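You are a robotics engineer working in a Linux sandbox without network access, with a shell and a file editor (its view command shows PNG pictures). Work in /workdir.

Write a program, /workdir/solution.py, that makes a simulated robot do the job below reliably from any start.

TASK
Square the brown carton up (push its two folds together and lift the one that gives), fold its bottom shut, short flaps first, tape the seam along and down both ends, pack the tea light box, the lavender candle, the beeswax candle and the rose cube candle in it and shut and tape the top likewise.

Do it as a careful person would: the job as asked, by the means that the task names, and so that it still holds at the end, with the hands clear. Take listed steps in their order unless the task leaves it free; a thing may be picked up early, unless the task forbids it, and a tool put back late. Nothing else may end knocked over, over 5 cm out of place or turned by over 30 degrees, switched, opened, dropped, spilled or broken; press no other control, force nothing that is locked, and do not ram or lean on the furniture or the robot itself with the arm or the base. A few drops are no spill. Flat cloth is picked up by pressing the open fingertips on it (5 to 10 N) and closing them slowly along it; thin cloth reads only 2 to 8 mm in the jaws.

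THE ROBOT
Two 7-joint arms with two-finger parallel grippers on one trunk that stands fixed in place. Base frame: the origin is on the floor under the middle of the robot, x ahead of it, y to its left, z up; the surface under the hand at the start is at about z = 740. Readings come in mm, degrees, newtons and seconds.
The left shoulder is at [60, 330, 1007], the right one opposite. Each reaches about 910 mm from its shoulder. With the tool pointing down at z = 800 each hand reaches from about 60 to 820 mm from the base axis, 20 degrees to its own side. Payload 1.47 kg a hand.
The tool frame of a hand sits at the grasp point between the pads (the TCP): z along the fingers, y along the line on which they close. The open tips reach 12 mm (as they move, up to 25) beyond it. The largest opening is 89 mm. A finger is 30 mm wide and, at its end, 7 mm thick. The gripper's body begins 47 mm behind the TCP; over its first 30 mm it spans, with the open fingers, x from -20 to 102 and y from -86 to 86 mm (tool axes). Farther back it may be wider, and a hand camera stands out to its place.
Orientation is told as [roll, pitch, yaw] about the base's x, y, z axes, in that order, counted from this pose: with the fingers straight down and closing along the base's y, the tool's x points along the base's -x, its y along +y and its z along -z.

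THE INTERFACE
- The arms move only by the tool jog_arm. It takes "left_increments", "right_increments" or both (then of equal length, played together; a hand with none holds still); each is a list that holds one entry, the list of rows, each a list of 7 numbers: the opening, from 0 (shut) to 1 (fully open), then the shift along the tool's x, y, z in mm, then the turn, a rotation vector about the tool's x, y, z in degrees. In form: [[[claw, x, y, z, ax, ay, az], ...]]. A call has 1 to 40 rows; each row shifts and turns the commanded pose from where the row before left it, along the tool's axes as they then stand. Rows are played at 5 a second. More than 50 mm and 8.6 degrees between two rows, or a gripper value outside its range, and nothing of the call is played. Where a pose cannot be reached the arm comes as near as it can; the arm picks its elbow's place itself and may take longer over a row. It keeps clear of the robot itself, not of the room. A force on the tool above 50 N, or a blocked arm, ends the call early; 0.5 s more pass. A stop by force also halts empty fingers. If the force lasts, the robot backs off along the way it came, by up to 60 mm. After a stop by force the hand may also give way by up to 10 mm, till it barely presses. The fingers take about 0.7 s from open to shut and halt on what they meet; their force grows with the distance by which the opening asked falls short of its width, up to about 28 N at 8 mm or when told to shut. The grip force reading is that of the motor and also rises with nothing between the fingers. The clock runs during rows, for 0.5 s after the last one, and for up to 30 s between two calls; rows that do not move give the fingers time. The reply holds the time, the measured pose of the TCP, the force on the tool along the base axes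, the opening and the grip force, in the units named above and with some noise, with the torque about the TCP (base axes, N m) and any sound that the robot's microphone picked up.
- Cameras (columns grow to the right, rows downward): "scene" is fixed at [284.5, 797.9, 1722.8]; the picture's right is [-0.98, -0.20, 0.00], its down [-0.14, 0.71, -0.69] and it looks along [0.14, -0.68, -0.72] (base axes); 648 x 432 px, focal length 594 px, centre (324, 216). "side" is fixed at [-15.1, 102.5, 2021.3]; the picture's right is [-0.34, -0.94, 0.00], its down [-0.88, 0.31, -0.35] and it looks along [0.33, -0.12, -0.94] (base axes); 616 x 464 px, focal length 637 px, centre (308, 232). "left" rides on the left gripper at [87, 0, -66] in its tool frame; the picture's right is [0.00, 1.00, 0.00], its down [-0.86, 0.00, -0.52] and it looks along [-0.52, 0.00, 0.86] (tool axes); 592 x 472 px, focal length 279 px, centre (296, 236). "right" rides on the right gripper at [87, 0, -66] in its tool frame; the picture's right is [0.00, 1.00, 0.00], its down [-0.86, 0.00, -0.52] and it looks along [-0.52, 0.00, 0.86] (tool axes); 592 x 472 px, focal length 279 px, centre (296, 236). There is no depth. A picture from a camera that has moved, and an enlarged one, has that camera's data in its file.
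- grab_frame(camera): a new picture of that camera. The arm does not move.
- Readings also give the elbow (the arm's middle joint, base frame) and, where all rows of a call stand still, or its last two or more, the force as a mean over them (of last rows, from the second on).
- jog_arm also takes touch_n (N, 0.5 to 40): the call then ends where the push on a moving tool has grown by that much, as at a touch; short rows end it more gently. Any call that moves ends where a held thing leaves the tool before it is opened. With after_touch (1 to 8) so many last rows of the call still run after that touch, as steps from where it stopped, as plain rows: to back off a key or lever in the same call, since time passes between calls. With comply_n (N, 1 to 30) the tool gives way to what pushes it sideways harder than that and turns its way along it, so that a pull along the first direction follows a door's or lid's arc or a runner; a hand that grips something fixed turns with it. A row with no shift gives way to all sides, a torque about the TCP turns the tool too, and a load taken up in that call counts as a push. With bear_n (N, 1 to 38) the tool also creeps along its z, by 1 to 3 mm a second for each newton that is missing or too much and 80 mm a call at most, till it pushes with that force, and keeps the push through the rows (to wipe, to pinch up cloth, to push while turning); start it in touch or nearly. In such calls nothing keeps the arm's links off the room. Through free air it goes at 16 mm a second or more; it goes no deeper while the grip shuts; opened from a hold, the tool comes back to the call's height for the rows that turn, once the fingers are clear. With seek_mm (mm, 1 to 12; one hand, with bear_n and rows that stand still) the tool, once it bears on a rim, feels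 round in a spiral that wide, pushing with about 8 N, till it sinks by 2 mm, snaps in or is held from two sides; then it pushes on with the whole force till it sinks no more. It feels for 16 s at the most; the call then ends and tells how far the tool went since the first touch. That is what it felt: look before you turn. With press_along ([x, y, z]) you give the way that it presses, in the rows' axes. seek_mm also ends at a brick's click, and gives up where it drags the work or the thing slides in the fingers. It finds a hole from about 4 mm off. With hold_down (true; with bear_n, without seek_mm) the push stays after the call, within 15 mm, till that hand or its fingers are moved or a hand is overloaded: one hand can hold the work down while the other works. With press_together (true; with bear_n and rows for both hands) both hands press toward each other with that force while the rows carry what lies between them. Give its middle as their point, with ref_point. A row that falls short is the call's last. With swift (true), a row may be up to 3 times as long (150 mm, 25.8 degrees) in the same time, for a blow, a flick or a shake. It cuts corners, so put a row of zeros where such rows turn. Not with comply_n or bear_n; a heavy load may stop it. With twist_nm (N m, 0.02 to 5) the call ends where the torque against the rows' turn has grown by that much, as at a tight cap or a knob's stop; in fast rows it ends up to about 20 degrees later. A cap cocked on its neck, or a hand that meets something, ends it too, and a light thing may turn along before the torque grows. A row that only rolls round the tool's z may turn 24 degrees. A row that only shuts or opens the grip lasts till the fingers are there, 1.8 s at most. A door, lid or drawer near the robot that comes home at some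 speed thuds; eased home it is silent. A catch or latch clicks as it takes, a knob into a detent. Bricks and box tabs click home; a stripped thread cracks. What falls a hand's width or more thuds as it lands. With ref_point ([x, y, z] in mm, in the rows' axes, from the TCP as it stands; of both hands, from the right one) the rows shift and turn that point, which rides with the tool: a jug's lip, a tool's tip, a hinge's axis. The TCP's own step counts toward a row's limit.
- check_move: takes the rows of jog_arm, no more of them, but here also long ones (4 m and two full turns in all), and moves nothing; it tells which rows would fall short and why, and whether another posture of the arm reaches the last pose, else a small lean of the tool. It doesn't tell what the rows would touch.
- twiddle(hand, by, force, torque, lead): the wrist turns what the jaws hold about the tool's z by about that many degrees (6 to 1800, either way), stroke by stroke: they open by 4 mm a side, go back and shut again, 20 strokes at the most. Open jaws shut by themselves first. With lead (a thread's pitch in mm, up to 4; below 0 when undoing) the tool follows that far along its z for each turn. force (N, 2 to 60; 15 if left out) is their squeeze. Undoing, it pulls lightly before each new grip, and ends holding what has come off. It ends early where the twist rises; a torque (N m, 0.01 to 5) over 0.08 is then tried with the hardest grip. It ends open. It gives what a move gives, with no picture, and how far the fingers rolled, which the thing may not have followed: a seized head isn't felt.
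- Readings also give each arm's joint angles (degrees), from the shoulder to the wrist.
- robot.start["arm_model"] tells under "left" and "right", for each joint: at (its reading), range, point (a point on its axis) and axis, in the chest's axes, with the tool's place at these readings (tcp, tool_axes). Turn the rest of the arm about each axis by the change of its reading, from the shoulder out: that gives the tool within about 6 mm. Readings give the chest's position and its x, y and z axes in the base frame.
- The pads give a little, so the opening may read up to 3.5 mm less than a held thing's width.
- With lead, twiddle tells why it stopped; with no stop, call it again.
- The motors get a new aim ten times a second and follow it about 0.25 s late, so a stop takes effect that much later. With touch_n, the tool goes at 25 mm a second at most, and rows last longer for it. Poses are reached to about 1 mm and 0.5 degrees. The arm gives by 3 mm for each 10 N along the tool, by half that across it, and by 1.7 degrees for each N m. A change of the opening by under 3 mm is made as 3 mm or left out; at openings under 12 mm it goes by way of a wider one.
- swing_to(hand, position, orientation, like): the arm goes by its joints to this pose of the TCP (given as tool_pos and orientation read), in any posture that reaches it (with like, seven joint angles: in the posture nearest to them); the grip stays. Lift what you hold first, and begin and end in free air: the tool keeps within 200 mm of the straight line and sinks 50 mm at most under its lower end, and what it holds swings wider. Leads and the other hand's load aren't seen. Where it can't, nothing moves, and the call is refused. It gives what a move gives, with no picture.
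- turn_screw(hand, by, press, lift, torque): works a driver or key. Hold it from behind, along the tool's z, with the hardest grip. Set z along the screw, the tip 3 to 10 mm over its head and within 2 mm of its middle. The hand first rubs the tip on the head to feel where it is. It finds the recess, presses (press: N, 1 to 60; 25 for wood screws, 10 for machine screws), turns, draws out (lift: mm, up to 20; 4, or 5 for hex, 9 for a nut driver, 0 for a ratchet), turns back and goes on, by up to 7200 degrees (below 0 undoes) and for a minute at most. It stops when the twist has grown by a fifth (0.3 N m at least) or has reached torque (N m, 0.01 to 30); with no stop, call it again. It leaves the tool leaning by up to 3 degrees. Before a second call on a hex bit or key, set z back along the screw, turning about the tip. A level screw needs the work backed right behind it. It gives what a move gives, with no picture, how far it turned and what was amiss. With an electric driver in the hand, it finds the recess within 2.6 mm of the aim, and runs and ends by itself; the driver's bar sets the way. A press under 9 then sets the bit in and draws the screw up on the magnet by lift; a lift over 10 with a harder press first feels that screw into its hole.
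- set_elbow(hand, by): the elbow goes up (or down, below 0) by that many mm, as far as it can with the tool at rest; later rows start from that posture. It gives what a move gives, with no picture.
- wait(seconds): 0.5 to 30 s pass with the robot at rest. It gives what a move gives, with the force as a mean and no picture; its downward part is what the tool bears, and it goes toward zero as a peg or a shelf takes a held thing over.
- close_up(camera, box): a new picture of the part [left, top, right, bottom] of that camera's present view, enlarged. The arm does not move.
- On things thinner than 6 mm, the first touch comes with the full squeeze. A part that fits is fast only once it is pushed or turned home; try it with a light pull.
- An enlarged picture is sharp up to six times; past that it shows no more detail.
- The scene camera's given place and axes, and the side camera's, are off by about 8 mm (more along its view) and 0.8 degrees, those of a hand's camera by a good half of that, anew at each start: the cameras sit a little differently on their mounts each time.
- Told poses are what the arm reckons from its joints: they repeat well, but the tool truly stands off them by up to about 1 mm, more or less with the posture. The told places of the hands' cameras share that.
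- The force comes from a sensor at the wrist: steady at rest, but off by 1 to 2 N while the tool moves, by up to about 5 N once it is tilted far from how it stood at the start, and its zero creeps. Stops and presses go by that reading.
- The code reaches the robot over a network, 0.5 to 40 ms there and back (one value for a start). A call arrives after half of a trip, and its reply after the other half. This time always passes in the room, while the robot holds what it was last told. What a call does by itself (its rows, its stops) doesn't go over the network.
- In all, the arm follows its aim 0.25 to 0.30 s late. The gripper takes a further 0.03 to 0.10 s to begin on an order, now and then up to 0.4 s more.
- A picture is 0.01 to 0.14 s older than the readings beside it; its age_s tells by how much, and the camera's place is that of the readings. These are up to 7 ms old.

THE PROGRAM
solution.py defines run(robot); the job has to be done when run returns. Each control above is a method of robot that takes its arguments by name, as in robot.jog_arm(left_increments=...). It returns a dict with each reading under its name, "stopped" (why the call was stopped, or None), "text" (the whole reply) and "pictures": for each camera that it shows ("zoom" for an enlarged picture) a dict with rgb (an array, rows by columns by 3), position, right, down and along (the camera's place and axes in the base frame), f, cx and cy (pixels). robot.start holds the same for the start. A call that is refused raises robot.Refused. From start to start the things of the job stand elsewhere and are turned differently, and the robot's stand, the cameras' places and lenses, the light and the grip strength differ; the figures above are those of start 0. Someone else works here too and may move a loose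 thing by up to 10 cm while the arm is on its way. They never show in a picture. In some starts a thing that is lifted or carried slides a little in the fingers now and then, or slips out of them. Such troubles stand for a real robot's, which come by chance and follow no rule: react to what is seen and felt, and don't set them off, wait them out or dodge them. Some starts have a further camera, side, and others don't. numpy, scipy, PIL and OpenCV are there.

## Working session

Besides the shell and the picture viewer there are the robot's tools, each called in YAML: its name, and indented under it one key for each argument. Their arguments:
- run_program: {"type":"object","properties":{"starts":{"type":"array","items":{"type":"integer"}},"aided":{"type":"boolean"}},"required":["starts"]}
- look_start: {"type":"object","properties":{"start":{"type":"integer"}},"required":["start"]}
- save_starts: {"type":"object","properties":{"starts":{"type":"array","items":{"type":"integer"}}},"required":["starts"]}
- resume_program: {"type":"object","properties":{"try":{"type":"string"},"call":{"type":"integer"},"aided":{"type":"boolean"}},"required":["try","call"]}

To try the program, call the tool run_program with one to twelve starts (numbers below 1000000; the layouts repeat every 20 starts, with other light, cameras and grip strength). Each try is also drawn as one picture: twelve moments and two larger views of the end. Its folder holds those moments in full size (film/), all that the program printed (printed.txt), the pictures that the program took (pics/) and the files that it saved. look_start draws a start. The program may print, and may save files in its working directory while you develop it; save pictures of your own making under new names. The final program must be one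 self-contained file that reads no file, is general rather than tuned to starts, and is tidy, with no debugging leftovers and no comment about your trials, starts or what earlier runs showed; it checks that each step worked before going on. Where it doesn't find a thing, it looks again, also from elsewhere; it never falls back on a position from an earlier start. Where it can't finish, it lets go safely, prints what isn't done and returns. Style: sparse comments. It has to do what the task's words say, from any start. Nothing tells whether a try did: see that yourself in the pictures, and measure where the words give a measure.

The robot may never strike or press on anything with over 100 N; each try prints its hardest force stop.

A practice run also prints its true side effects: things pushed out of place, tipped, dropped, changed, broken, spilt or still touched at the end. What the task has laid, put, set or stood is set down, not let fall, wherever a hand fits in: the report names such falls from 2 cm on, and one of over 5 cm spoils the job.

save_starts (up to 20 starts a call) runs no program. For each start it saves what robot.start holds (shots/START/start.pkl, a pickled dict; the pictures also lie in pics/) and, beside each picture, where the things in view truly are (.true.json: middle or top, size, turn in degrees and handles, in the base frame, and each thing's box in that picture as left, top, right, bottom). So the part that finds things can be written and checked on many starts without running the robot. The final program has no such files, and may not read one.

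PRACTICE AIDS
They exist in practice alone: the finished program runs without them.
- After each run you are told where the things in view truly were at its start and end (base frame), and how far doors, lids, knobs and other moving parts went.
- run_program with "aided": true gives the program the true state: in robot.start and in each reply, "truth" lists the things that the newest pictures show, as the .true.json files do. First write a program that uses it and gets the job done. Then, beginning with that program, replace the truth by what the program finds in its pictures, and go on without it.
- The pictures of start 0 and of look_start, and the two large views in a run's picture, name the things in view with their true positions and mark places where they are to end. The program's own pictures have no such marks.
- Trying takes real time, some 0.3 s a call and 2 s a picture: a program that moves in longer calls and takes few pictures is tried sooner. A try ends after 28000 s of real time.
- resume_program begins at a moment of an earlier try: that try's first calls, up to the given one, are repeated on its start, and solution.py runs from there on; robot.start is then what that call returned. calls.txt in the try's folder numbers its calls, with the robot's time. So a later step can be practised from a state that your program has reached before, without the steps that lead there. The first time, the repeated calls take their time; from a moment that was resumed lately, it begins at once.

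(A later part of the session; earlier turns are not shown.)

```bash
cd /workdir; ls; wc -l src/*.py; cat src/10_core.py
```

```text
armgap.py
build.py
col.py
dims.py
dry.sh
ed.py
fake.py
fitk.py
flip.py
ikfit.py
jl.py
kin.py
lay
lay.py
mont.py
old
p.sh
pics
q.sh
reach.py
rect.py
runs
scan1.py
scan2.py
scan3.py
scan4.py
scan5.py
scan6.py
scan7.py
scan8.py
shots
slot.py
solution.py
src
src_v1
start0
sweep.py
t.py
t2.py
t_ik.py
tmap.py
tools.py
tv.py
v
vis.py
  362 src/10_core.py
  162 src/20_things.py
  347 src/25_eyes.py
  317 src/30_bench.py
  649 src/40_job.py
   95 src/80_dev.py
 1932 total
"""Set up a flat carton, tape its bottom, pack four goods into it and tape its top."""
import copy
import functools
import itertools
import re

import cv2
import numpy as np
from scipy import ndimage
from scipy.optimize import least_squares
from scipy.spatial.distance import cdist
from scipy.spatial.transform import Rotation

X, Y, Z = np.eye(3)
DOWN = np.diag([-1.0, 1.0, -1.0])
HANDS = ("left", "right")
SIDE = {"left": 1.0, "right": -1.0}
SHOULDER = {hand: np.array([60, 330 * SIDE[hand], 1007]) for hand in HANDS}
SPAN = 89.0
TABLE = 740.0
HOME = {hand: (np.array([470, 330 * SIDE[hand], TABLE + 290]), np.diag([1.0, -1.0, -1.0])) for hand in HANDS}


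class Trouble(Exception):
    """A step did not work out."""


class OutOfReach(Trouble):
    pass


# ---------------------------------------------------------------- geometry

def vec(*values):
    return np.array(values, float)


def unit(v):
    return np.asarray(v, float) / np.linalg.norm(v)


def sin(degrees):
    return np.sin(np.radians(degrees))


def cos(degrees):
    return np.cos(np.radians(degrees))


def heading(v):
    return float(np.degrees(np.arctan2(v[1], v[0])))


def wrap(degrees, period=360.0):
    return (degrees + period / 2) % period - period / 2


def turn(axis, degrees):
    x, y, z = unit(axis)
    k = np.array([[0, -z, y], [z, 0, -x], [-y, x, 0]])
    return np.eye(3) + sin(degrees) * k + (1 - cos(degrees)) * k @ k


def rotvec(R):
    return Rotation.from_matrix(R).as_rotvec(degrees=True)


def from_rotvec(v):
    return Rotation.from_rotvec(v, degrees=True).as_matrix()


def tool_axes(z, x):
    z = unit(z)
    x = unit(x - z * (z @ x))
    return np.column_stack([x, np.cross(z, x), z])


def leaning(x, toward, tilt):
    """Tool axes of a hand that points down, its wrist leaning toward a level direction."""
    return tool_axes(-Z * cos(tilt) - toward * sin(tilt), x)


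def level(degrees):
    return vec(cos(degrees), sin(degrees), 0)


def tip(opening):
    """How far the fingertips reach beyond the TCP."""
    return np.sqrt(55 ** 2 - (opening / 2 - 9) ** 2) - 30


def against(point, normal, R, opening):
    """Pose and opening that set the fingertips on a surface."""
    stand_off = 15 * abs(normal @ R[:, 0]) + (opening / 2 + 7) * abs(normal @ R[:, 1])
    return point + normal * stand_off - R[:, 2] * tip(opening), R, opening


def reach(hand, points):
    """Level distance from the hand's shoulder."""
    return np.linalg.norm((points - SHOULDER[hand])[..., :2], axis=-1)


def lean_and_yaw(R):
    axis = np.cross(-Z, R[:, 2])
    lean = axis * np.degrees(np.arctan2(np.linalg.norm(axis), -R[2, 2])) / max(np.linalg.norm(axis), 1e-9)
    return lean, heading(from_rotvec(-lean) @ R[:, 0])


class Chain:
    """Kinematics of one arm, for many postures at once."""

    def __init__(self, model, chest):
        self.at = np.array(model["at"])
        self.low, self.high = np.array(model["range"], float).T
        self.low[3] = 25.0
        self.points = np.array(model["point"]) + chest
        self.axes = np.array([unit(a) for a in model["axis"]])
        self.skews = [np.cross(np.eye(3), axis) for axis in self.axes]
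        self.tcp = np.array(model["tcp"]) + chest
        self.tool = Rotation.from_matrix(np.array(model["tool_axes"]).T).as_matrix()

    def forward(self, Q):
        R, t = np.tile(np.eye(3), (len(Q), 1, 1)), np.zeros((len(Q), 3))
        points, axes = [], []
        for point, axis, k, angle in zip(self.points, self.axes, self.skews, (Q - self.at).T[..., None, None]):
            points.append(R @ point + t)
            axes.append(R @ axis)
            R = R @ (np.eye(3) + sin(angle) * k + (1 - cos(angle)) * (k @ k))
            t = points[-1] - R @ point
        return R @ self.tcp + t, R @ self.tool, np.stack(points, 1), np.stack(axes, 1)

    def solve(self, p, R, Q, steps):
        """The postures nearest to Q that reach the pose, and how much play each of them has."""
        for _ in range(steps):
            here, turned, points, axes = self.forward(Q)
            error = np.c_[(p - here) / 300, Rotation.from_matrix(R @ turned.transpose(0, 2, 1)).as_rotvec()]
            J = np.concatenate([np.cross(axes, here[:, None] - points) / 300, axes], 2)
            metric = J.transpose(0, 2, 1) @ J + 1e-4 * np.eye(6)
            step = np.degrees(J @ np.linalg.solve(metric, error[..., None]))[..., 0]
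            Q = np.clip(Q + step * 25 / np.maximum(np.abs(step).max(1, keepdims=True), 25), self.low, self.high)
        shoulder, elbow, wrist = points[:, 1], points[:, 3], points[:, 5]
        play = np.c_[Q - self.low, self.high - Q, (np.linalg.norm(wrist - shoulder, axis=1) - 222) / 2,
                     (elbow[:, 2] - shoulder[:, 2] + 30) / 4, (wrist[:, 2] - TABLE - 100) / 2, 0.6 * np.abs(Q[:, 5]),
                     200 * np.sqrt(np.linalg.eigvalsh(metric)[:, 0]) - 20].min(1)
        return Q, np.where(np.linalg.norm(error, axis=1) < 5e-3, play, -50.0)

    def postures(self, p, R):
        seeds = np.random.default_rng(0).uniform(self.low, self.high, (240, 7)) * vec(0.6, 0.5, 0.4, 1, 0.8, 0.5, 0.7)
        Q, play = self.solve(p, R, seeds, 35)
        return Q[(play > 10) & (np.abs(Q[:, 2]) < 95) & (Q[:, 5] > 0)]

    def rehearse(self, Q, rows):
        """The least play along these rows, from each posture."""
        least = np.full(len(Q), 30.0)
        for p, R, _ in rows:
            live = np.flatnonzero(least > -20)
            if len(live):
                after, play = self.solve(p, R, Q[live], 3)
                least[live] = np.min([least[live], play, 60 - 2 * np.abs(after - Q[live]).max(1)], 0)
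                Q[live] = after
        return least


# ---------------------------------------------------------------- motion

class Path:
    """Rows for one hand, as absolute poses and openings."""

    def __init__(self, hand, p, R, grip):
        self.hand, self.p, self.R, self.grip = hand, p, R, grip
        self.rows = []

    def row(self, p=None, R=None, opening=None):
        self.p = self.p if p is None else np.array(p, float)
        self.R = self.R if R is None else R
        self.grip = self.grip if opening is None else float(np.clip(opening / SPAN, 0, 1))
        self.rows.append((self.p, self.R, self.grip))
        return self

    def count(self, p, R, speed):
        angle = np.linalg.norm(rotvec(self.R.T @ R))
        return int(max(1, np.ceil(5 * np.linalg.norm(p - self.p) / speed), np.ceil(angle / 8)))

    def to(self, p=None, R=None, opening=None, speed=200.0, rows=None):
        p0, R0 = self.p, self.R
        p = p0 if p is None else np.array(p, float)
        R = R0 if R is None else R
        n = max(rows or 1, self.count(p, R, speed))
        v = rotvec(R0.T @ R)
        for f in np.arange(1, n + 1) / n:
            self.row(p0 + f * (p - p0), R0 @ from_rotvec(f * v), opening)
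        return self

    def by(self, shift, **options):
        return self.to(self.p + shift, **options)

    def over(self, p, R, opening=None, floor=None, speed=220.0):
        """Travel no lower than floor(pose), turning the way that keeps the wrist off its stop."""
        p0, shoulder = self.p, SHOULDER[self.hand]
        (lean0, yaw0), (lean1, yaw1) = lean_and_yaw(self.R), lean_and_yaw(R)
        middles = [heading(q - shoulder) + 40 * SIDE[self.hand] for q in (p0, p)]
        yaw0, yaw1 = (middle + wrap(yaw - middle) for middle, yaw in zip(middles, (yaw0, yaw1)))
        angle = abs(yaw1 - yaw0) + np.linalg.norm(lean1 - lean0)
        n = int(max(5 * np.linalg.norm(p - p0) / speed, angle / 8)) + 1
        for f in np.linspace(0, 1, n + 1):
            q = p0 + f * (p - p0)
            axes = from_rotvec(lean0 + f * (lean1 - lean0)) @ tool_axes(-Z, level(yaw0 + f * (yaw1 - yaw0)))
            q[2] = max(q[2], floor(q, axes))
            self.to(q, axes, opening if f else None, speed)
        return self.to(p, speed=speed)

    def rest(self, rows, opening=None):
        for _ in range(rows):
            self.row(opening=opening)
        return self


class Body:
    """The robot, with the poses last commanded to its hands."""

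    def __init__(self, robot):
        self.robot = robot
        self.last, self.heard = robot.start, []
        chest = np.array(self.last["chest position"])
        self.chain = {h: Chain(self.last["arm_model"][h], chest) for h in HANDS}
        self.at_home = {h: self.chain[h].postures(*HOME[h]) for h in HANDS}
        self.zero = {h: np.zeros(3) for h in HANDS}
        self.aim = {h: self.pose(h) for h in HANDS}
        self.grip = {h: min(1.0, self.opening(h) / SPAN) for h in HANDS}

    def pose(self, hand):
        R = Rotation.from_euler("xyz", self.last[hand + "_orientation"], degrees=True).as_matrix()
        return np.array(self.last[hand + "_tool_pos"]), R @ DOWN

    def force(self, hand):
        return np.array(self.last[hand + "_wrist_force"]) - self.zero[hand]

    def opening(self, hand):
        return self.last[hand + "_opening"]

    def joints(self, hand):
        return np.array(self.last[hand + "_joint angles"])

    def take(self, reply):
        self.last = reply
        self.heard += re.findall(r"\w+", reply.get("heard") or "")

    def wait(self, seconds=0.5):
        self.take(self.robot.wait(seconds=seconds))

    def tare(self, *hands):
        """With these hands in free air: zero their force readings and take up their poses."""
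        self.wait()
        for hand in hands:
            self.zero[hand] = np.array(self.last[hand + "_wrist_force"])
            self.aim[hand] = self.pose(hand)

    def unloaded(self, hand):
        p, R = self.pose(hand)
        return p - vec(0.5, 0.7, 0.4) * self.force(hand), R

    def path(self, hand):
        return Path(hand, *self.aim[hand], self.grip[hand])

    def play(self, *paths, **options):
        """Play paths together; returns why they were cut short, or None."""
        total = max(len(path.rows) for path in paths)
        for path in paths:
            path.rest(total - len(path.rows))
        self.played = 0
        while self.played < total:
            increments = {}
            for path in paths:
                (p0, R0), rows = self.aim[path.hand], []
                for p, R, grip in path.rows[self.played:self.played + 40]:
                    rows.append([float(v) for v in (grip, *(R0.T @ (p - p0)), *rotvec(R0.T @ R))])
                    p0, R0, self.grip[path.hand] = p, R, grip
                self.aim[path.hand] = p0, R0
                increments[path.hand + "_increments"] = [rows]
            self.take(self.robot.jog_arm(**increments, **options))
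            stopped = self.last["stopped"]
            row = re.search(r"row (\d+)", stopped or "")
            self.played += int(row.group(1)) if row else len(rows)
            if not stopped and any(self.astray(path.hand) for path in paths):
                self.wait()
                if any(self.astray(path.hand) for path in paths):
                    stopped = "fell short"
                    note(f"SHORT {[(h, self.aim[h][0], self.unloaded(h)[0] - self.aim[h][0], rotvec(self.aim[h][1].T @ self.pose(h)[1]), self.joints(h), self.force(h)) for h in HANDS if self.astray(h)]} {self.played}/{total}".replace("array", ""))
            if stopped:
                self.wait()
                self.aim = {hand: self.unloaded(hand) for hand in HANDS}
                return stopped
        return None

    def push(self, *paths):
        """Like play, for hands that grip nothing: a contact that ends is no reason to stop."""
        while True:
            stopped = self.play(*paths)
            if not stopped or "left the tool" not in stopped:
                return stopped
            done = min(self.played, len(paths[0].rows) - 1)
            for path in paths:
                p, R, grip = path.rows[done]
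                path.rows = self.path(path.hand).to(p, R, grip * SPAN, rows=3).rows + path.rows[done + 1:]

    def astray(self, hand):
        (p, R), (p0, R0) = self.unloaded(hand), self.aim[hand]
        load = np.linalg.norm(self.force(hand))
        return np.linalg.norm(p - p0) > 6 + 0.5 * load or np.linalg.norm(rotvec(R0.T @ R)) > 4 + 0.2 * load

    def swing(self, hand, p, R, postures):
        """Go by the joints to a pose, in the first of these postures that the robot accepts."""
        angles = Rotation.from_matrix(R @ DOWN).as_euler("xyz", degrees=True)
        for like in postures[:8]:
            if np.abs(like - self.joints(hand)).max() < 3:
                return
            try:
                self.take(self.robot.swing_to(hand=hand, position=[float(v) for v in p],
                                              orientation=angles.tolist(), like=like.tolist()))
            except self.robot.Refused:
                continue
            self.tare(hand)
            return
        raise Trouble(f"the {hand} arm cannot change its posture")

    def glide(self, hand, posture):
        """Go straight through joint space, in short swings."""
        start = self.joints(hand)
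        for q in np.linspace(start, posture, int(np.abs(posture - start).max() / 45) + 2)[1:]:
            p, R = self.chain[hand].forward(q[None])[:2]
            self.swing(hand, p[0], R[0], [q])

    def ease(self, path):
        """How much play the arm can have along a path from home, and the postures to begin in, best first."""
        now = self.joints(path.hand)
        Q = np.vstack([now, self.at_home[path.hand]])
        play = self.chain[path.hand].rehearse(Q.copy(), path.rows)
        order = np.argsort(np.abs(Q - now).max(1) / 40 + np.abs(Q[:, [0, 2, 4]]).max(1) / 20 - np.minimum(play, 20))
        return play[order[0]], Q[order]

    def at_ease(self, path):
        now = self.joints(path.hand)
        return abs(now[2]) < 45 and self.chain[path.hand].rehearse(now[None], path.rows)[0] > 18

    def limber(self, paths, least=0):
        """Choose a path that its arm follows well and take the posture for it; returns its index."""
        options = []
        for path in paths:
            options.append((*self.ease(path), path.hand))
            if options[-1][0] > 18:
                break
        best = int(np.argmax([option[0] for option in options]))
        play, postures, hand = options[best]
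        note(f"limber {hand} {[int(option[0]) for option in options]} {postures[0].round()}".replace("-50, ", ""), play < 14)
        if play < least:
            raise OutOfReach(f"out of the {hand} arm's reach")
        self.swing(hand, *HOME[hand], postures)
        return best

    def unwind(self, hand):
        Q = self.at_home[hand]
        self.swing(hand, *HOME[hand], Q[np.argsort(np.abs(Q[:, [0, 2, 4]]).max(1))])
```

```bash
cd /workdir; cat src/20_things.py; cat src/30_bench.py
```

```text
# ---------------------------------------------------------------- things

CARD, LONG, SHORT, DEEP, FLAP = 3.5, 95.0, 65.0, 50.75, 65.3
GOODS = {"tea": (82, 42, 36), "rose": (43, 43, 34), "lavender": (57, 57, 38), "beeswax": (50, 50, 31)}
PERIOD = {"carton": 180, "gun": 360, "tea": 180, "rose": 90, "lavender": 0, "beeswax": 0}
HUB, ROLLER = vec(130, 27.7, 29), vec(235, -30, 29)
GUN_GRIP = vec(48, 0, 29), tool_axes(vec(sin(30), 0, -cos(30)), X)
GUN_BALLS = np.array([(-45, 0, 29, 22), (130, 29, 29, 62), (225, -20, 29, 38)], float)


def hand_balls(p, R, opening):
    """Middles and radii of balls that fill the hand."""
    y, end = opening / 2, tip(opening)
    finger = np.array([(8, y + 3, end - 6, 7), (-8, y + 3, end - 6, 7), (0, y + 6, end - 28, 15),
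                       (0, y + 19, end - 58, 15), (0, 41 + 0.7 * y, end - 77, 15), (3, 24, -76, 30), (0, 14, -125, 39)])
    balls = np.vstack([finger, finger * vec(1, -1, 1, 1), (-33, 0, -104, 27), (91, 0, -84, 21), (60, 0, -115, 15),
                       (0, 0, -190, 45), (0, 0, -260, 55)])
    return p + balls[:, :3] @ R.T, balls[:, 3]


class Solid:
    """A cuboid or, if round, a cylinder about its third axis."""

    def __init__(self, middle, size, axes=np.eye(3), round=False):
        self.middle, self.half, self.axes, self.round = vec(*middle), vec(*size) / 2, axes, round
        ring = [level(a) for a in range(0, 360, 15)] if round else [(1, 1, 0), (-1, 1, 0), (-1, -1, 0), (1, -1, 0)]
        low, high = (self.middle + (ring + side * Z) * self.half @ axes.T for side in (-1, 1))
        self.corners = np.vstack([low, high])
        self.edges = [*zip(low, np.roll(low, 1, 0)), *zip(high, np.roll(high, 1, 0)), *([] if round else zip(low, high))]

    def distance(self, points, dimensions=3):
        local = np.abs((points - self.middle) @ self.axes)
        if self.round:
            local[..., 0], local[..., 1] = np.hypot(local[..., 0], local[..., 1]), 0
        return np.linalg.norm(np.maximum(local - self.half, 0)[..., :dimensions], axis=-1)

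    def blocks(self, eye, points):
        faces = np.array([level(a) for a in range(0, 360, 15 if self.round else 90)] + [Z, -Z])
        normals = faces / (self.half - 0.6) @ self.axes.T
        near, far = normals @ (eye - self.middle) - 1, (points - self.middle) @ normals.T - 1
        crossing = near / (near - far + 1e-9)
        return np.where(near > far, crossing, 0).max(1) < np.where(near <= far, crossing, 1).min(1)

    def scatter(self, count, margin):
        points = np.random.default_rng(1).uniform(-1, 1, (count, 3))
        points = points[np.hypot(*points.T[:2]) < (1 if self.round else 2)]
        return self.middle + points * (self.half + margin) @ self.axes.T


class Thing:
    """Something on the table, made of solids in its own axes u, v, z."""

    def __init__(self, name, p, yaw):
        self.name, self.colour, self.period = name, name, PERIOD[name]
        self.place(p, yaw)

    def place(self, p, yaw):
        self.p, self.yaw, self.axes = vec(p[0], p[1], TABLE), float(yaw), turn(Z, yaw)
        self.u, self.v = self.axes.T[:2]
        return self

    def but(self, **changes):
        other = copy.copy(self)
        vars(other).update(changes)
        return other.place(other.p, other.yaw)

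    def adopt(self, other):
        return self.place(other.p, self.yaw + self.twist(other))

    def twist(self, other):
        return wrap(other.yaw - self.yaw, self.period) if self.period else 0.0

    def apart(self, other):
        return np.linalg.norm(other.p - self.p) + abs(self.twist(other)) * (0.5 if self.name in GOODS else 2)

    def solids(self):
        if self.name == "gun":
            return [Solid((7, 0, 29), (128, 20, 26)), Solid(HUB, (108, 108, 48), round=True),
                    Solid(HUB, (75, 75, 49), round=True), Solid(ROLLER, (24, 24, 50), round=True)]
        size = GOODS[self.name]
        return [Solid(Z * size[2] / 2, size, round=not self.period)]

    def bulk(self):
        neck = Solid((170, -14, 29), (150, 40, 54), turn(Z, -12))
        return self.solids() + [neck] * (self.name == "gun")

    def at(self, u, v, z=0.0):
        return self.p + self.u * u + self.v * v + Z * z

    def local(self, points):
        return (points - self.p) @ self.axes

    def distance(self, points):
        return np.min([solid.distance(self.local(points)) for solid in self.bulk()], 0)

    def gap(self, points):
        """Level distance of points from the footprint."""
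        return np.min([solid.distance(self.local(points), 2) for solid in self.bulk()], 0)

    def zone_gap(self, points, *zones):
        """Level distance of points from rectangles (middle and size) in the thing's axes."""
        return np.min([Solid((u, v, 0), (*size, 0)).distance(self.local(points), 2) for u, v, *size in zones], 0)

    def outline(self):
        points = [np.linspace(a, b, int(np.linalg.norm(b - a) / 20) + 1, endpoint=False)
                  for solid in self.bulk() for a, b in solid.edges[:len(solid.corners) // 2]]
        return self.p + np.vstack(points) @ self.axes.T


class Carton(Thing):
    """At pitch 0 it lies with its bottom toward -v. Flap angles count inward, long and short flaps in turn."""

    def __init__(self, p, yaw):
        super().__init__("carton", p, yaw)
        self.shear, self.pitch, self.bottom, self.top = 2.0, 0, (0, 0, 0, 0), (0, 0, 0, 0)

    def solids(self):
        return carton_panels(self.shear, self.pitch, self.bottom, self.top)[:-1]

    def bulk(self):
        return carton_panels(self.shear, self.pitch, self.bottom, self.top)[-1:]

    def distance(self, points):
        return np.min([solid.distance(self.local(points)) for solid in self.solids()], 0)

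    def contains(self, thing):
        return self.pitch == -270 and (np.abs(self.local(thing.p))[:2] < (LONG, SHORT)).all()

    def waist(self):
        return self.solids()[1].middle[2]

    def rim(self):
        return self.waist() + DEEP

    def height(self):
        return 2 * self.bulk()[0].half[2]

    def upper_end(self):
        return "bottom" if self.pitch == -90 else "top"

    def upper_flaps(self):
        return getattr(self, self.upper_end())


@functools.lru_cache(256)
def carton_panels(shear, pitch, bottom, top):
    """Four walls, four bottom flaps, four top flaps and the cuboid round them all."""
    slant, pitch, panels = X * cos(shear) + Z * sin(shear), turn(X, pitch), []
    walls = [(-slant * SHORT, X), (X * LONG, slant), (slant * SHORT, -X), (-X * LONG, -slant)]
    for end, angles in ((0, (0, 0, 0, 0)), (-1, bottom), (1, top)):
        for (middle, along), angle, short in zip(walls, angles, (0, 1, 0, 1)):
            out, width, deep = np.cross(Y, along), 2 * (SHORT if short else LONG), DEEP - 4.2 * short
            up = Y * (end or 1) * cos(angle) - out * sin(angle)
            middle = middle + out * CARD / 2 + Y * end * deep + up * abs(end) * FLAP / 2
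            size = (width - 8 * short, FLAP, CARD) if end else (width, 2 * deep, CARD)
            panels.append((pitch @ middle, size, pitch @ np.column_stack([along, up, np.cross(along, up)])))
    low, high = (np.array([middle + side * np.abs(axes) @ size / 2 for middle, size, axes in panels]) for side in (-1, 1))
    low, high = low.min(0), high.max(0)
    panels.append(((low + high) / 2, high - low, np.eye(3)))
    return [Solid(middle - Z * low[2], size, axes) for middle, size, axes in panels]


# ---------------------------------------------------------------- moving about the table

STATION, HEADING = vec(485, -125, TABLE), -70.0
# Viewpoints of both hands: x, distance from the middle of the work, heading of the camera's side, tilt.
SURVEY = ((540, 155, 20, 0), (500, 250, 90, -31), (470, 155, 80, 0), (430, 155, 120, -10))
SEARCH = ((360, 340, 90, -20), (640, 340, 60, -20), (650, 170, 45, -15), (340, 180, 90, 0))
LIKE = 0.35
SQUARE = 72


class Bench:
    """What lies on the table, and ways for the hands among it."""

    def __init__(self, robot):
        self.body = Body(robot)
        self.eyes = Eyes(self.body)
        self.box = Carton(STATION, HEADING)
        self.loose = {name: Thing(name, STATION, 0) for name in ("gun", *GOODS)}
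        self.table = self.station = self.bed = self.gun_place = self.looked = None
        self.held, self.taken, self.taken_at, self.doubts = {}, None, None, []

    def floor(self, p, R):
        """Lowest safe height of a travelling TCP."""
        if self.table is None:
            return HOME["left"][0][2]
        balls, radii = hand_balls(p, R, SPAN)
        heights = self.box.height() - 8 * np.maximum(self.box.gap(balls) - radii - 23, 0)
        heights = np.maximum(heights, self.table.height(balls, radii))
        return TABLE + np.max(heights + radii + 28 - (balls - p)[:, 2])

    def laden(self, p, R):
        return self.floor(p, R) + 25

    def room(self, p, R, opening, but):
        """How near the hand comes to the things on the table."""
        balls, radii = hand_balls(p, R, opening)
        gaps = [thing.distance(balls) for thing in (self.box, *self.loose.values()) if thing is not but]
        gaps.append(self.table.gap("tall", balls) + 0.4 * (balls[:, 2] - TABLE))
        return np.min(gaps - radii)

    def push(self, *paths):
        stopped = self.body.push(*paths)
        for hand, width in list(self.held.items()):
            if self.body.opening(hand) < width - 2.5:
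                del self.held[hand]
                raise Trouble(f"the {self.taken.name} has slipped out of the fingers")
        if stopped:
            raise Trouble(stopped)

    def travel(self, hand, p, R, opening=None):
        return self.body.path(hand).over(p, R, opening, self.floor)

    def both(self, *stages, speed=60.0):
        """Move both hands in step through stages, each a function of the hand."""
        paths = [self.body.path(hand) for hand in HANDS]
        for stage in stages:
            goals = [stage(hand) for hand in HANDS]
            rows = max(path.count(*goal[:2], speed) for path, goal in zip(paths, goals))
            for path, goal in zip(paths, goals):
                path.to(*goal, speed=speed, rows=rows)
        self.push(*[path.rest(2) for path in paths])

    def tour(self, hand, *poses):
        """A path through these poses and home."""
        path = self.travel(hand, *poses[0])
        for pose in poses[1:]:
            path.to(*pose)
        return path.over(*HOME[hand], floor=self.floor)

    def park(self, *hands):
        away = [hand for hand in hands if np.linalg.norm(self.body.aim[hand][0] - HOME[hand][0]) > 5]
        if away:
            self.push(*[self.travel(hand, *HOME[hand]).rest(1) for hand in away])

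    def retire(self, hand):
        """Take a hand home, by the joints from where it gets no further."""
        self.body.push(self.travel(hand, *HOME[hand]).rest(1))
        self.body.unwind(hand)

    def gather(self, *stages, lookout=None):
        """Ready both arms for these stages, look at the carton and go to the first stage."""
        body, lookout = self.body, lookout or self.overlook

        def tour(hand):
            return self.tour(hand, *[stage(hand) for stage in (lookout, *stages, self.overlook)])

        cramped = [hand for hand in HANDS if not body.at_ease(tour(hand))]
        self.park(*cramped)
        for hand in cramped:
            body.limber([tour(hand)])
        if self.looked is not body.last:
            self.inspect(15, lookout)
        if self.intruders():
            raise Trouble("something lies in the way")
        self.push(*[self.travel(hand, *stages[0](hand)).rest(2) for hand in HANDS])
        body.tare(*HANDS)

    def grasp(self, hand, thing, pose, width, squeeze):
        """Look at a thing from above and take it in the hand; the pose is a function of where it lies."""
        body, (p, R) = self.body, pose(thing)
        self.push(self.travel(hand, p + Z * 90, R, max(width + 18, 50)).rest(2))
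        p, R = pose(thing.adopt(self.follow(thing, [self.eyes.view(hand)], 15)))
        self.push(body.path(hand).to(p + Z * 40, R, speed=120).rest(1))
        if self.touch_down(hand, 5, p) > 4:
            raise Trouble(f"the fingers do not get round the {thing.name}")
        self.push(body.path(hand).rest(5, width - squeeze))
        if abs(body.opening(hand) - width - 1) > 3.5:
            self.push(body.path(hand).rest(4, width + 25))
            raise Trouble(f"the {thing.name} is not between the fingers")
        self.held[hand], self.taken, self.taken_at = width, thing, (p, R)
        self.push(body.path(hand).by(Z * 15, speed=30).by(Z * 55, speed=80).rest(1))

    def touch_down(self, hand, force, *points, beyond=0.0):
        """Lower a hand through points until it is stopped for good; returns how far above the last one that is."""
        body, height = self.body, np.inf
        body.tare(hand)
        for _ in range(6):
            before, path = height, body.path(hand)
            for point in points:
                if point[2] + beyond < path.p[2]:
                    path.to(point + Z * beyond, speed=25)
            touched = body.play(path.to(points[-1] - Z * beyond, speed=9), touch_n=force)
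            height = body.pose(hand)[0][2] - points[-1][2]
            note(f"touch {bool(touched)} {height:.1f} {body.force(hand)}", touched and height > 3)
            if not touched or height < 3 or before - height < 1.5:
                break
        return height

    def release(self, hand, opening):
        body = self.body
        self.push(body.path(hand).to(body.pose(hand)[0], speed=20))
        del self.held[hand]
        self.push(body.path(hand).rest(4, opening).by(-body.aim[hand][1][:, 2] * 25, speed=30).by(Z * 30, speed=80))

    def bear(self, hand, direction, force, give):
        """Creep along a direction until the hand presses with that force."""
        body = self.body
        for _ in range(7):
            missing = force + body.force(hand) @ direction
            if abs(missing) < 0.12 * force:
                return
            self.push(body.path(hand).by(direction * np.clip(missing * give, -5, 5), speed=12).rest(2))
        raise Trouble("the carton does not bear the hand")

    # ------------------------------------------------------------ looking

    def scan(self, viewpoints):
        views = []
        for x, y, yaw, tilt in viewpoints:
            paths = []
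            for hand in HANDS:
                side = level(yaw * SIDE[hand])
                paths.append(self.travel(hand, vec(x, y * SIDE[hand] - 130, TABLE + 310), leaning(side, side, tilt), SPAN))
            self.push(*[path.rest(2) for path in paths])
            views += [self.eyes.view(hand) for hand in HANDS]
        return views

    def survey(self, *things):
        """Look the table over for these things, from further places if need be; returns the pictures."""
        for hand in HANDS:
            self.body.unwind(hand)
        views = self.scan(SURVEY)
        if self.table is None:
            self.eyes.calibrate(views)
        missing = [thing for thing in things if not self.pick_out(thing, views)]
        if missing:
            views += self.scan(SEARCH)
        for thing in missing:
            if not self.pick_out(thing, views):
                raise Trouble(f"the {thing.name} is not found")
        return views

    def pick_out(self, thing, views):
        shapes = [thing.but(**change) for change in [{}] + self.doubts * (thing is self.box)]
        scores = [discover(shape, views) for shape in shapes]
        found = shapes[np.argmax(scores)]
        note(f"found {thing.name} {np.array(scores) * 100} {error(found)}", self.table or max(scores) < 0.55)
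        if max(scores) > LIKE:
            self.update(thing, found)
            vars(thing).update(vars(found.place(thing.p, thing.yaw)))
        return max(scores) > LIKE

    def take_stock(self):
        """Find the carton and all that is still loose."""
        body, things = self.body, (self.box, *self.loose.values())
        if self.table is None:
            self.push(*[body.path(hand).by(Z * max(0, TABLE + 330 - body.aim[hand][0][2])).rest(1) for hand in HANDS])
            self.table = Table(self.survey(*things), things)
            self.gun_place = self.loose["gun"].but()
            self.station = self.choose_station()
        else:
            for hand in sorted(HANDS, key=lambda hand: -body.aim[hand][0][2]):
                self.retire(hand)
            self.survey(*things)
        self.taken, self.doubts = None, []
        if self.box.shear < SQUARE:
            self.bed = self.choose_bed() if self.box.shear < 10 else self.box.but()

    def overlook(self, hand):
        out = -self.box.u * SIDE[hand]
        p, R = self.box.p + out * 170 + Z * max(self.box.height() + 110, 220), leaning(out, out, 15)
        wrist = p - R[:, 2] * 270 - SHOULDER[hand]
        return p - level(heading(wrist)) * max(np.linalg.norm(wrist) - 650, 0), R, SPAN

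    def inspect(self, slack=40, lookout=None):
        """Look at the carton from either end and bring its pose up to date; returns the pictures."""
        self.push(*[self.travel(hand, *(lookout or self.overlook)(hand)).rest(2) for hand in HANDS])
        views = [self.eyes.view(hand) for hand in HANDS]
        self.box.adopt(self.follow(self.box, views, slack))
        self.looked = self.body.last
        for thing in self.loose.values():
            found = thing.but()
            if vacated(thing, views) and fit(found, views, 112, 42) > LIKE + 0.2 and found.apart(thing) > 12:
                note(f"NOTICED {thing.name} {found.apart(thing):.0f} {error(found)}")
                self.update(thing, found)
        return views

    def update(self, thing, found):
        if thing.name == "gun" and thing is not self.taken and found.apart(thing) > 25:
            self.gun_place = found.but()
        thing.adopt(found)

    @staticmethod
    def follow(thing, views, slack):
        """The thing as these pictures show it, near where it was."""
        found = thing.but()
        score = fit(found, views, 24, 12)
        note(f"see {thing.name} {score:.2f} {found.apart(thing):.0f} {error(found)}")
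        if score < LIKE or found.apart(thing) > slack:
            raise Trouble(f"the {thing.name} is not where it was")
        return found

    # ------------------------------------------------------------ finding room

    def choose_station(self):
        """The place for the carton that is easy to reach and has the most room."""
        def cost(station):
            base, flaps = (station.but(shear=90, pitch=pitch).outline() for pitch in (-90, 0))
            hands = np.array([station.at(u, 180) for u in (-120, -60, 0, 120)])
            short = [25 - self.table.gap("edge", base).min(), 20 - self.table.gap("clutter", flaps).min(),
                     10 - self.table.gap("tall", hands).min()]
            crowd = sum(200 if name == "gun" else 12 for name, thing in self.loose.items()
                        if self.work_gap(station, name, thing.outline()).min() == 0)
            return 4 * np.maximum(short, 0).sum() + crowd + np.sum(((station.p - STATION)[:2] / (8, 14)) ** 2)

        return min((Carton(STATION + (x, y, 0), HEADING) for x in range(-20, 31, 10) for y in range(-50, 31, 10)), key=cost)

    def choose_bed(self):
        """Where to square the carton: where it lies, unless the hands have no room or reach there."""
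        def cost(bed):
            tips, rim = np.array([bed.at(-175, 0), bed.at(185, 35), bed.at(185, -35)]), bed.outline()
            short = [240 - reach("left", bed.at(-313, 0)), reach("left", bed.at(-130, 0)) - 640,
                     278 - reach("right", bed.at(200, 0)), reach("right", bed.at(230, 0)) - 630,
                     20 - self.table.gap("edge", tips).min(), 25 - self.table.gap("clutter", tips).min(),
                     70 - self.table.gap("tall", tips).min()]
            if bed.apart(self.box):
                short += [8, 10 - self.table.gap("clutter", rim).min()]
            gun = self.loose["gun"]
            crowd = sum(12 for thing in self.loose.values() if self.bed_gap(bed, thing.outline()).min() == 0)
            return 8 * np.maximum(short, 0).sum() + crowd + 6 * (self.bed_gap(bed, gun.outline()) == 0).sum() + bed.apart(self.box) / 2

        return min((self.box.but(p=self.box.p + (x, y, 0), yaw=self.box.yaw + spin)
                    for x in range(-120, 121, 20) for y in range(-120, 121, 20) for spin in (-16, -8, 0, 8, 16)), key=cost)

    @staticmethod
    def bed_gap(bed, points):
        return bed.zone_gap(points, (-185, 0, 80, 110), (180, 0, 54, 140), (0, 0, 332, 244))

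    @staticmethod
    def work_gap(station, name, points):
        if name == "gun":
            return station.zone_gap(points, (0, 0, 370, 250))
        return station.zone_gap(points, (0, 0, 250, 336), (-130, 35, 80, 250), (130, -30, 80, 230))

    def keep_out(self, name, points):
        """Distance of points of a loose thing from where the hands and the carton have to go next."""
        gaps = [np.maximum(self.box.gap(points) - 6, 0)]
        if self.box.shear < SQUARE:
            gaps.append(self.bed_gap(self.bed, points))
        elif self.box.apart(self.station) > 25 and name != "gun":
            gaps.append(self.station.zone_gap(points, (0, 0, 250, 270)))
        else:
            gaps.append(self.work_gap(self.station, name, points))
        if name == "gun":
            gaps.append(np.maximum(reach("right", points) - 285, 0))
        return np.min(gaps, 0)

    def intruders(self):
        return [thing for name, thing in self.loose.items()
                if not self.box.contains(thing) and self.keep_out(name, thing.outline()).min() == 0]

    def free_spot(self, thing, *teams):
        """The thing as it would lie at the nearest place that is out of the way and handy for one team of hands."""
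        gun = thing.name == "gun"
        places = GRID[::2, ::2].reshape(-1, 3)
        places = places[np.linalg.norm(places - thing.p, axis=1) < (160 if gun else 600)]
        least, wanted = ((6, 0, 8, -40, 15, 20), (12, 12, 20, 0, 30, 50)) if gun else ((6, 0, 14, 2, 20, 35), (15, 15, 40, 25, 40, 80))
        strain = np.min([np.max([np.maximum(np.abs(reach(hand, places) - 490), reach(hand, thing.p) * (len(team) == 1) - 530)
                                 for hand in team], 0) for team in teams], 0)
        options = []
        for spin in (0, 90) if thing.name == "tea" else (0,):
            points = thing.but(yaw=thing.yaw + spin).outline() + (places - thing.p)[:, None]
            others = np.min([other.gap(points) - 25 * (other.name == "gun")
                             for other in (self.box, *self.loose.values()) if other is not thing], 0)
            gaps = [self.keep_out(thing.name, points), self.work_gap(self.station, thing.name, points), others]
            gaps = np.min(gaps + [self.table.gap(kind, points) for kind in ("edge", "clutter", "tall")], 2).T
            cost = np.linalg.norm(places - thing.p, axis=1) / 2 + spin + 3 * np.maximum(wanted - gaps, 0).sum(1)
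            cost += 300 * (gaps[:, 1] < 5) + 4 * np.maximum(strain - 140, 0)
            cost[(gaps < least).any(1) | (strain > 260)] = np.inf
            options.append((cost.min(), spin, places[cost.argmin()]))
        cost, spin, p = min(options)
        if np.isinf(cost):
            raise Trouble(f"there is no room for the {thing.name}")
        note(f"spot {thing.name} {thing.p[:2].round()} -> {p[:2]} {spin} {cost:.0f}")
        return thing.but(p=p, yaw=thing.yaw + spin)
```

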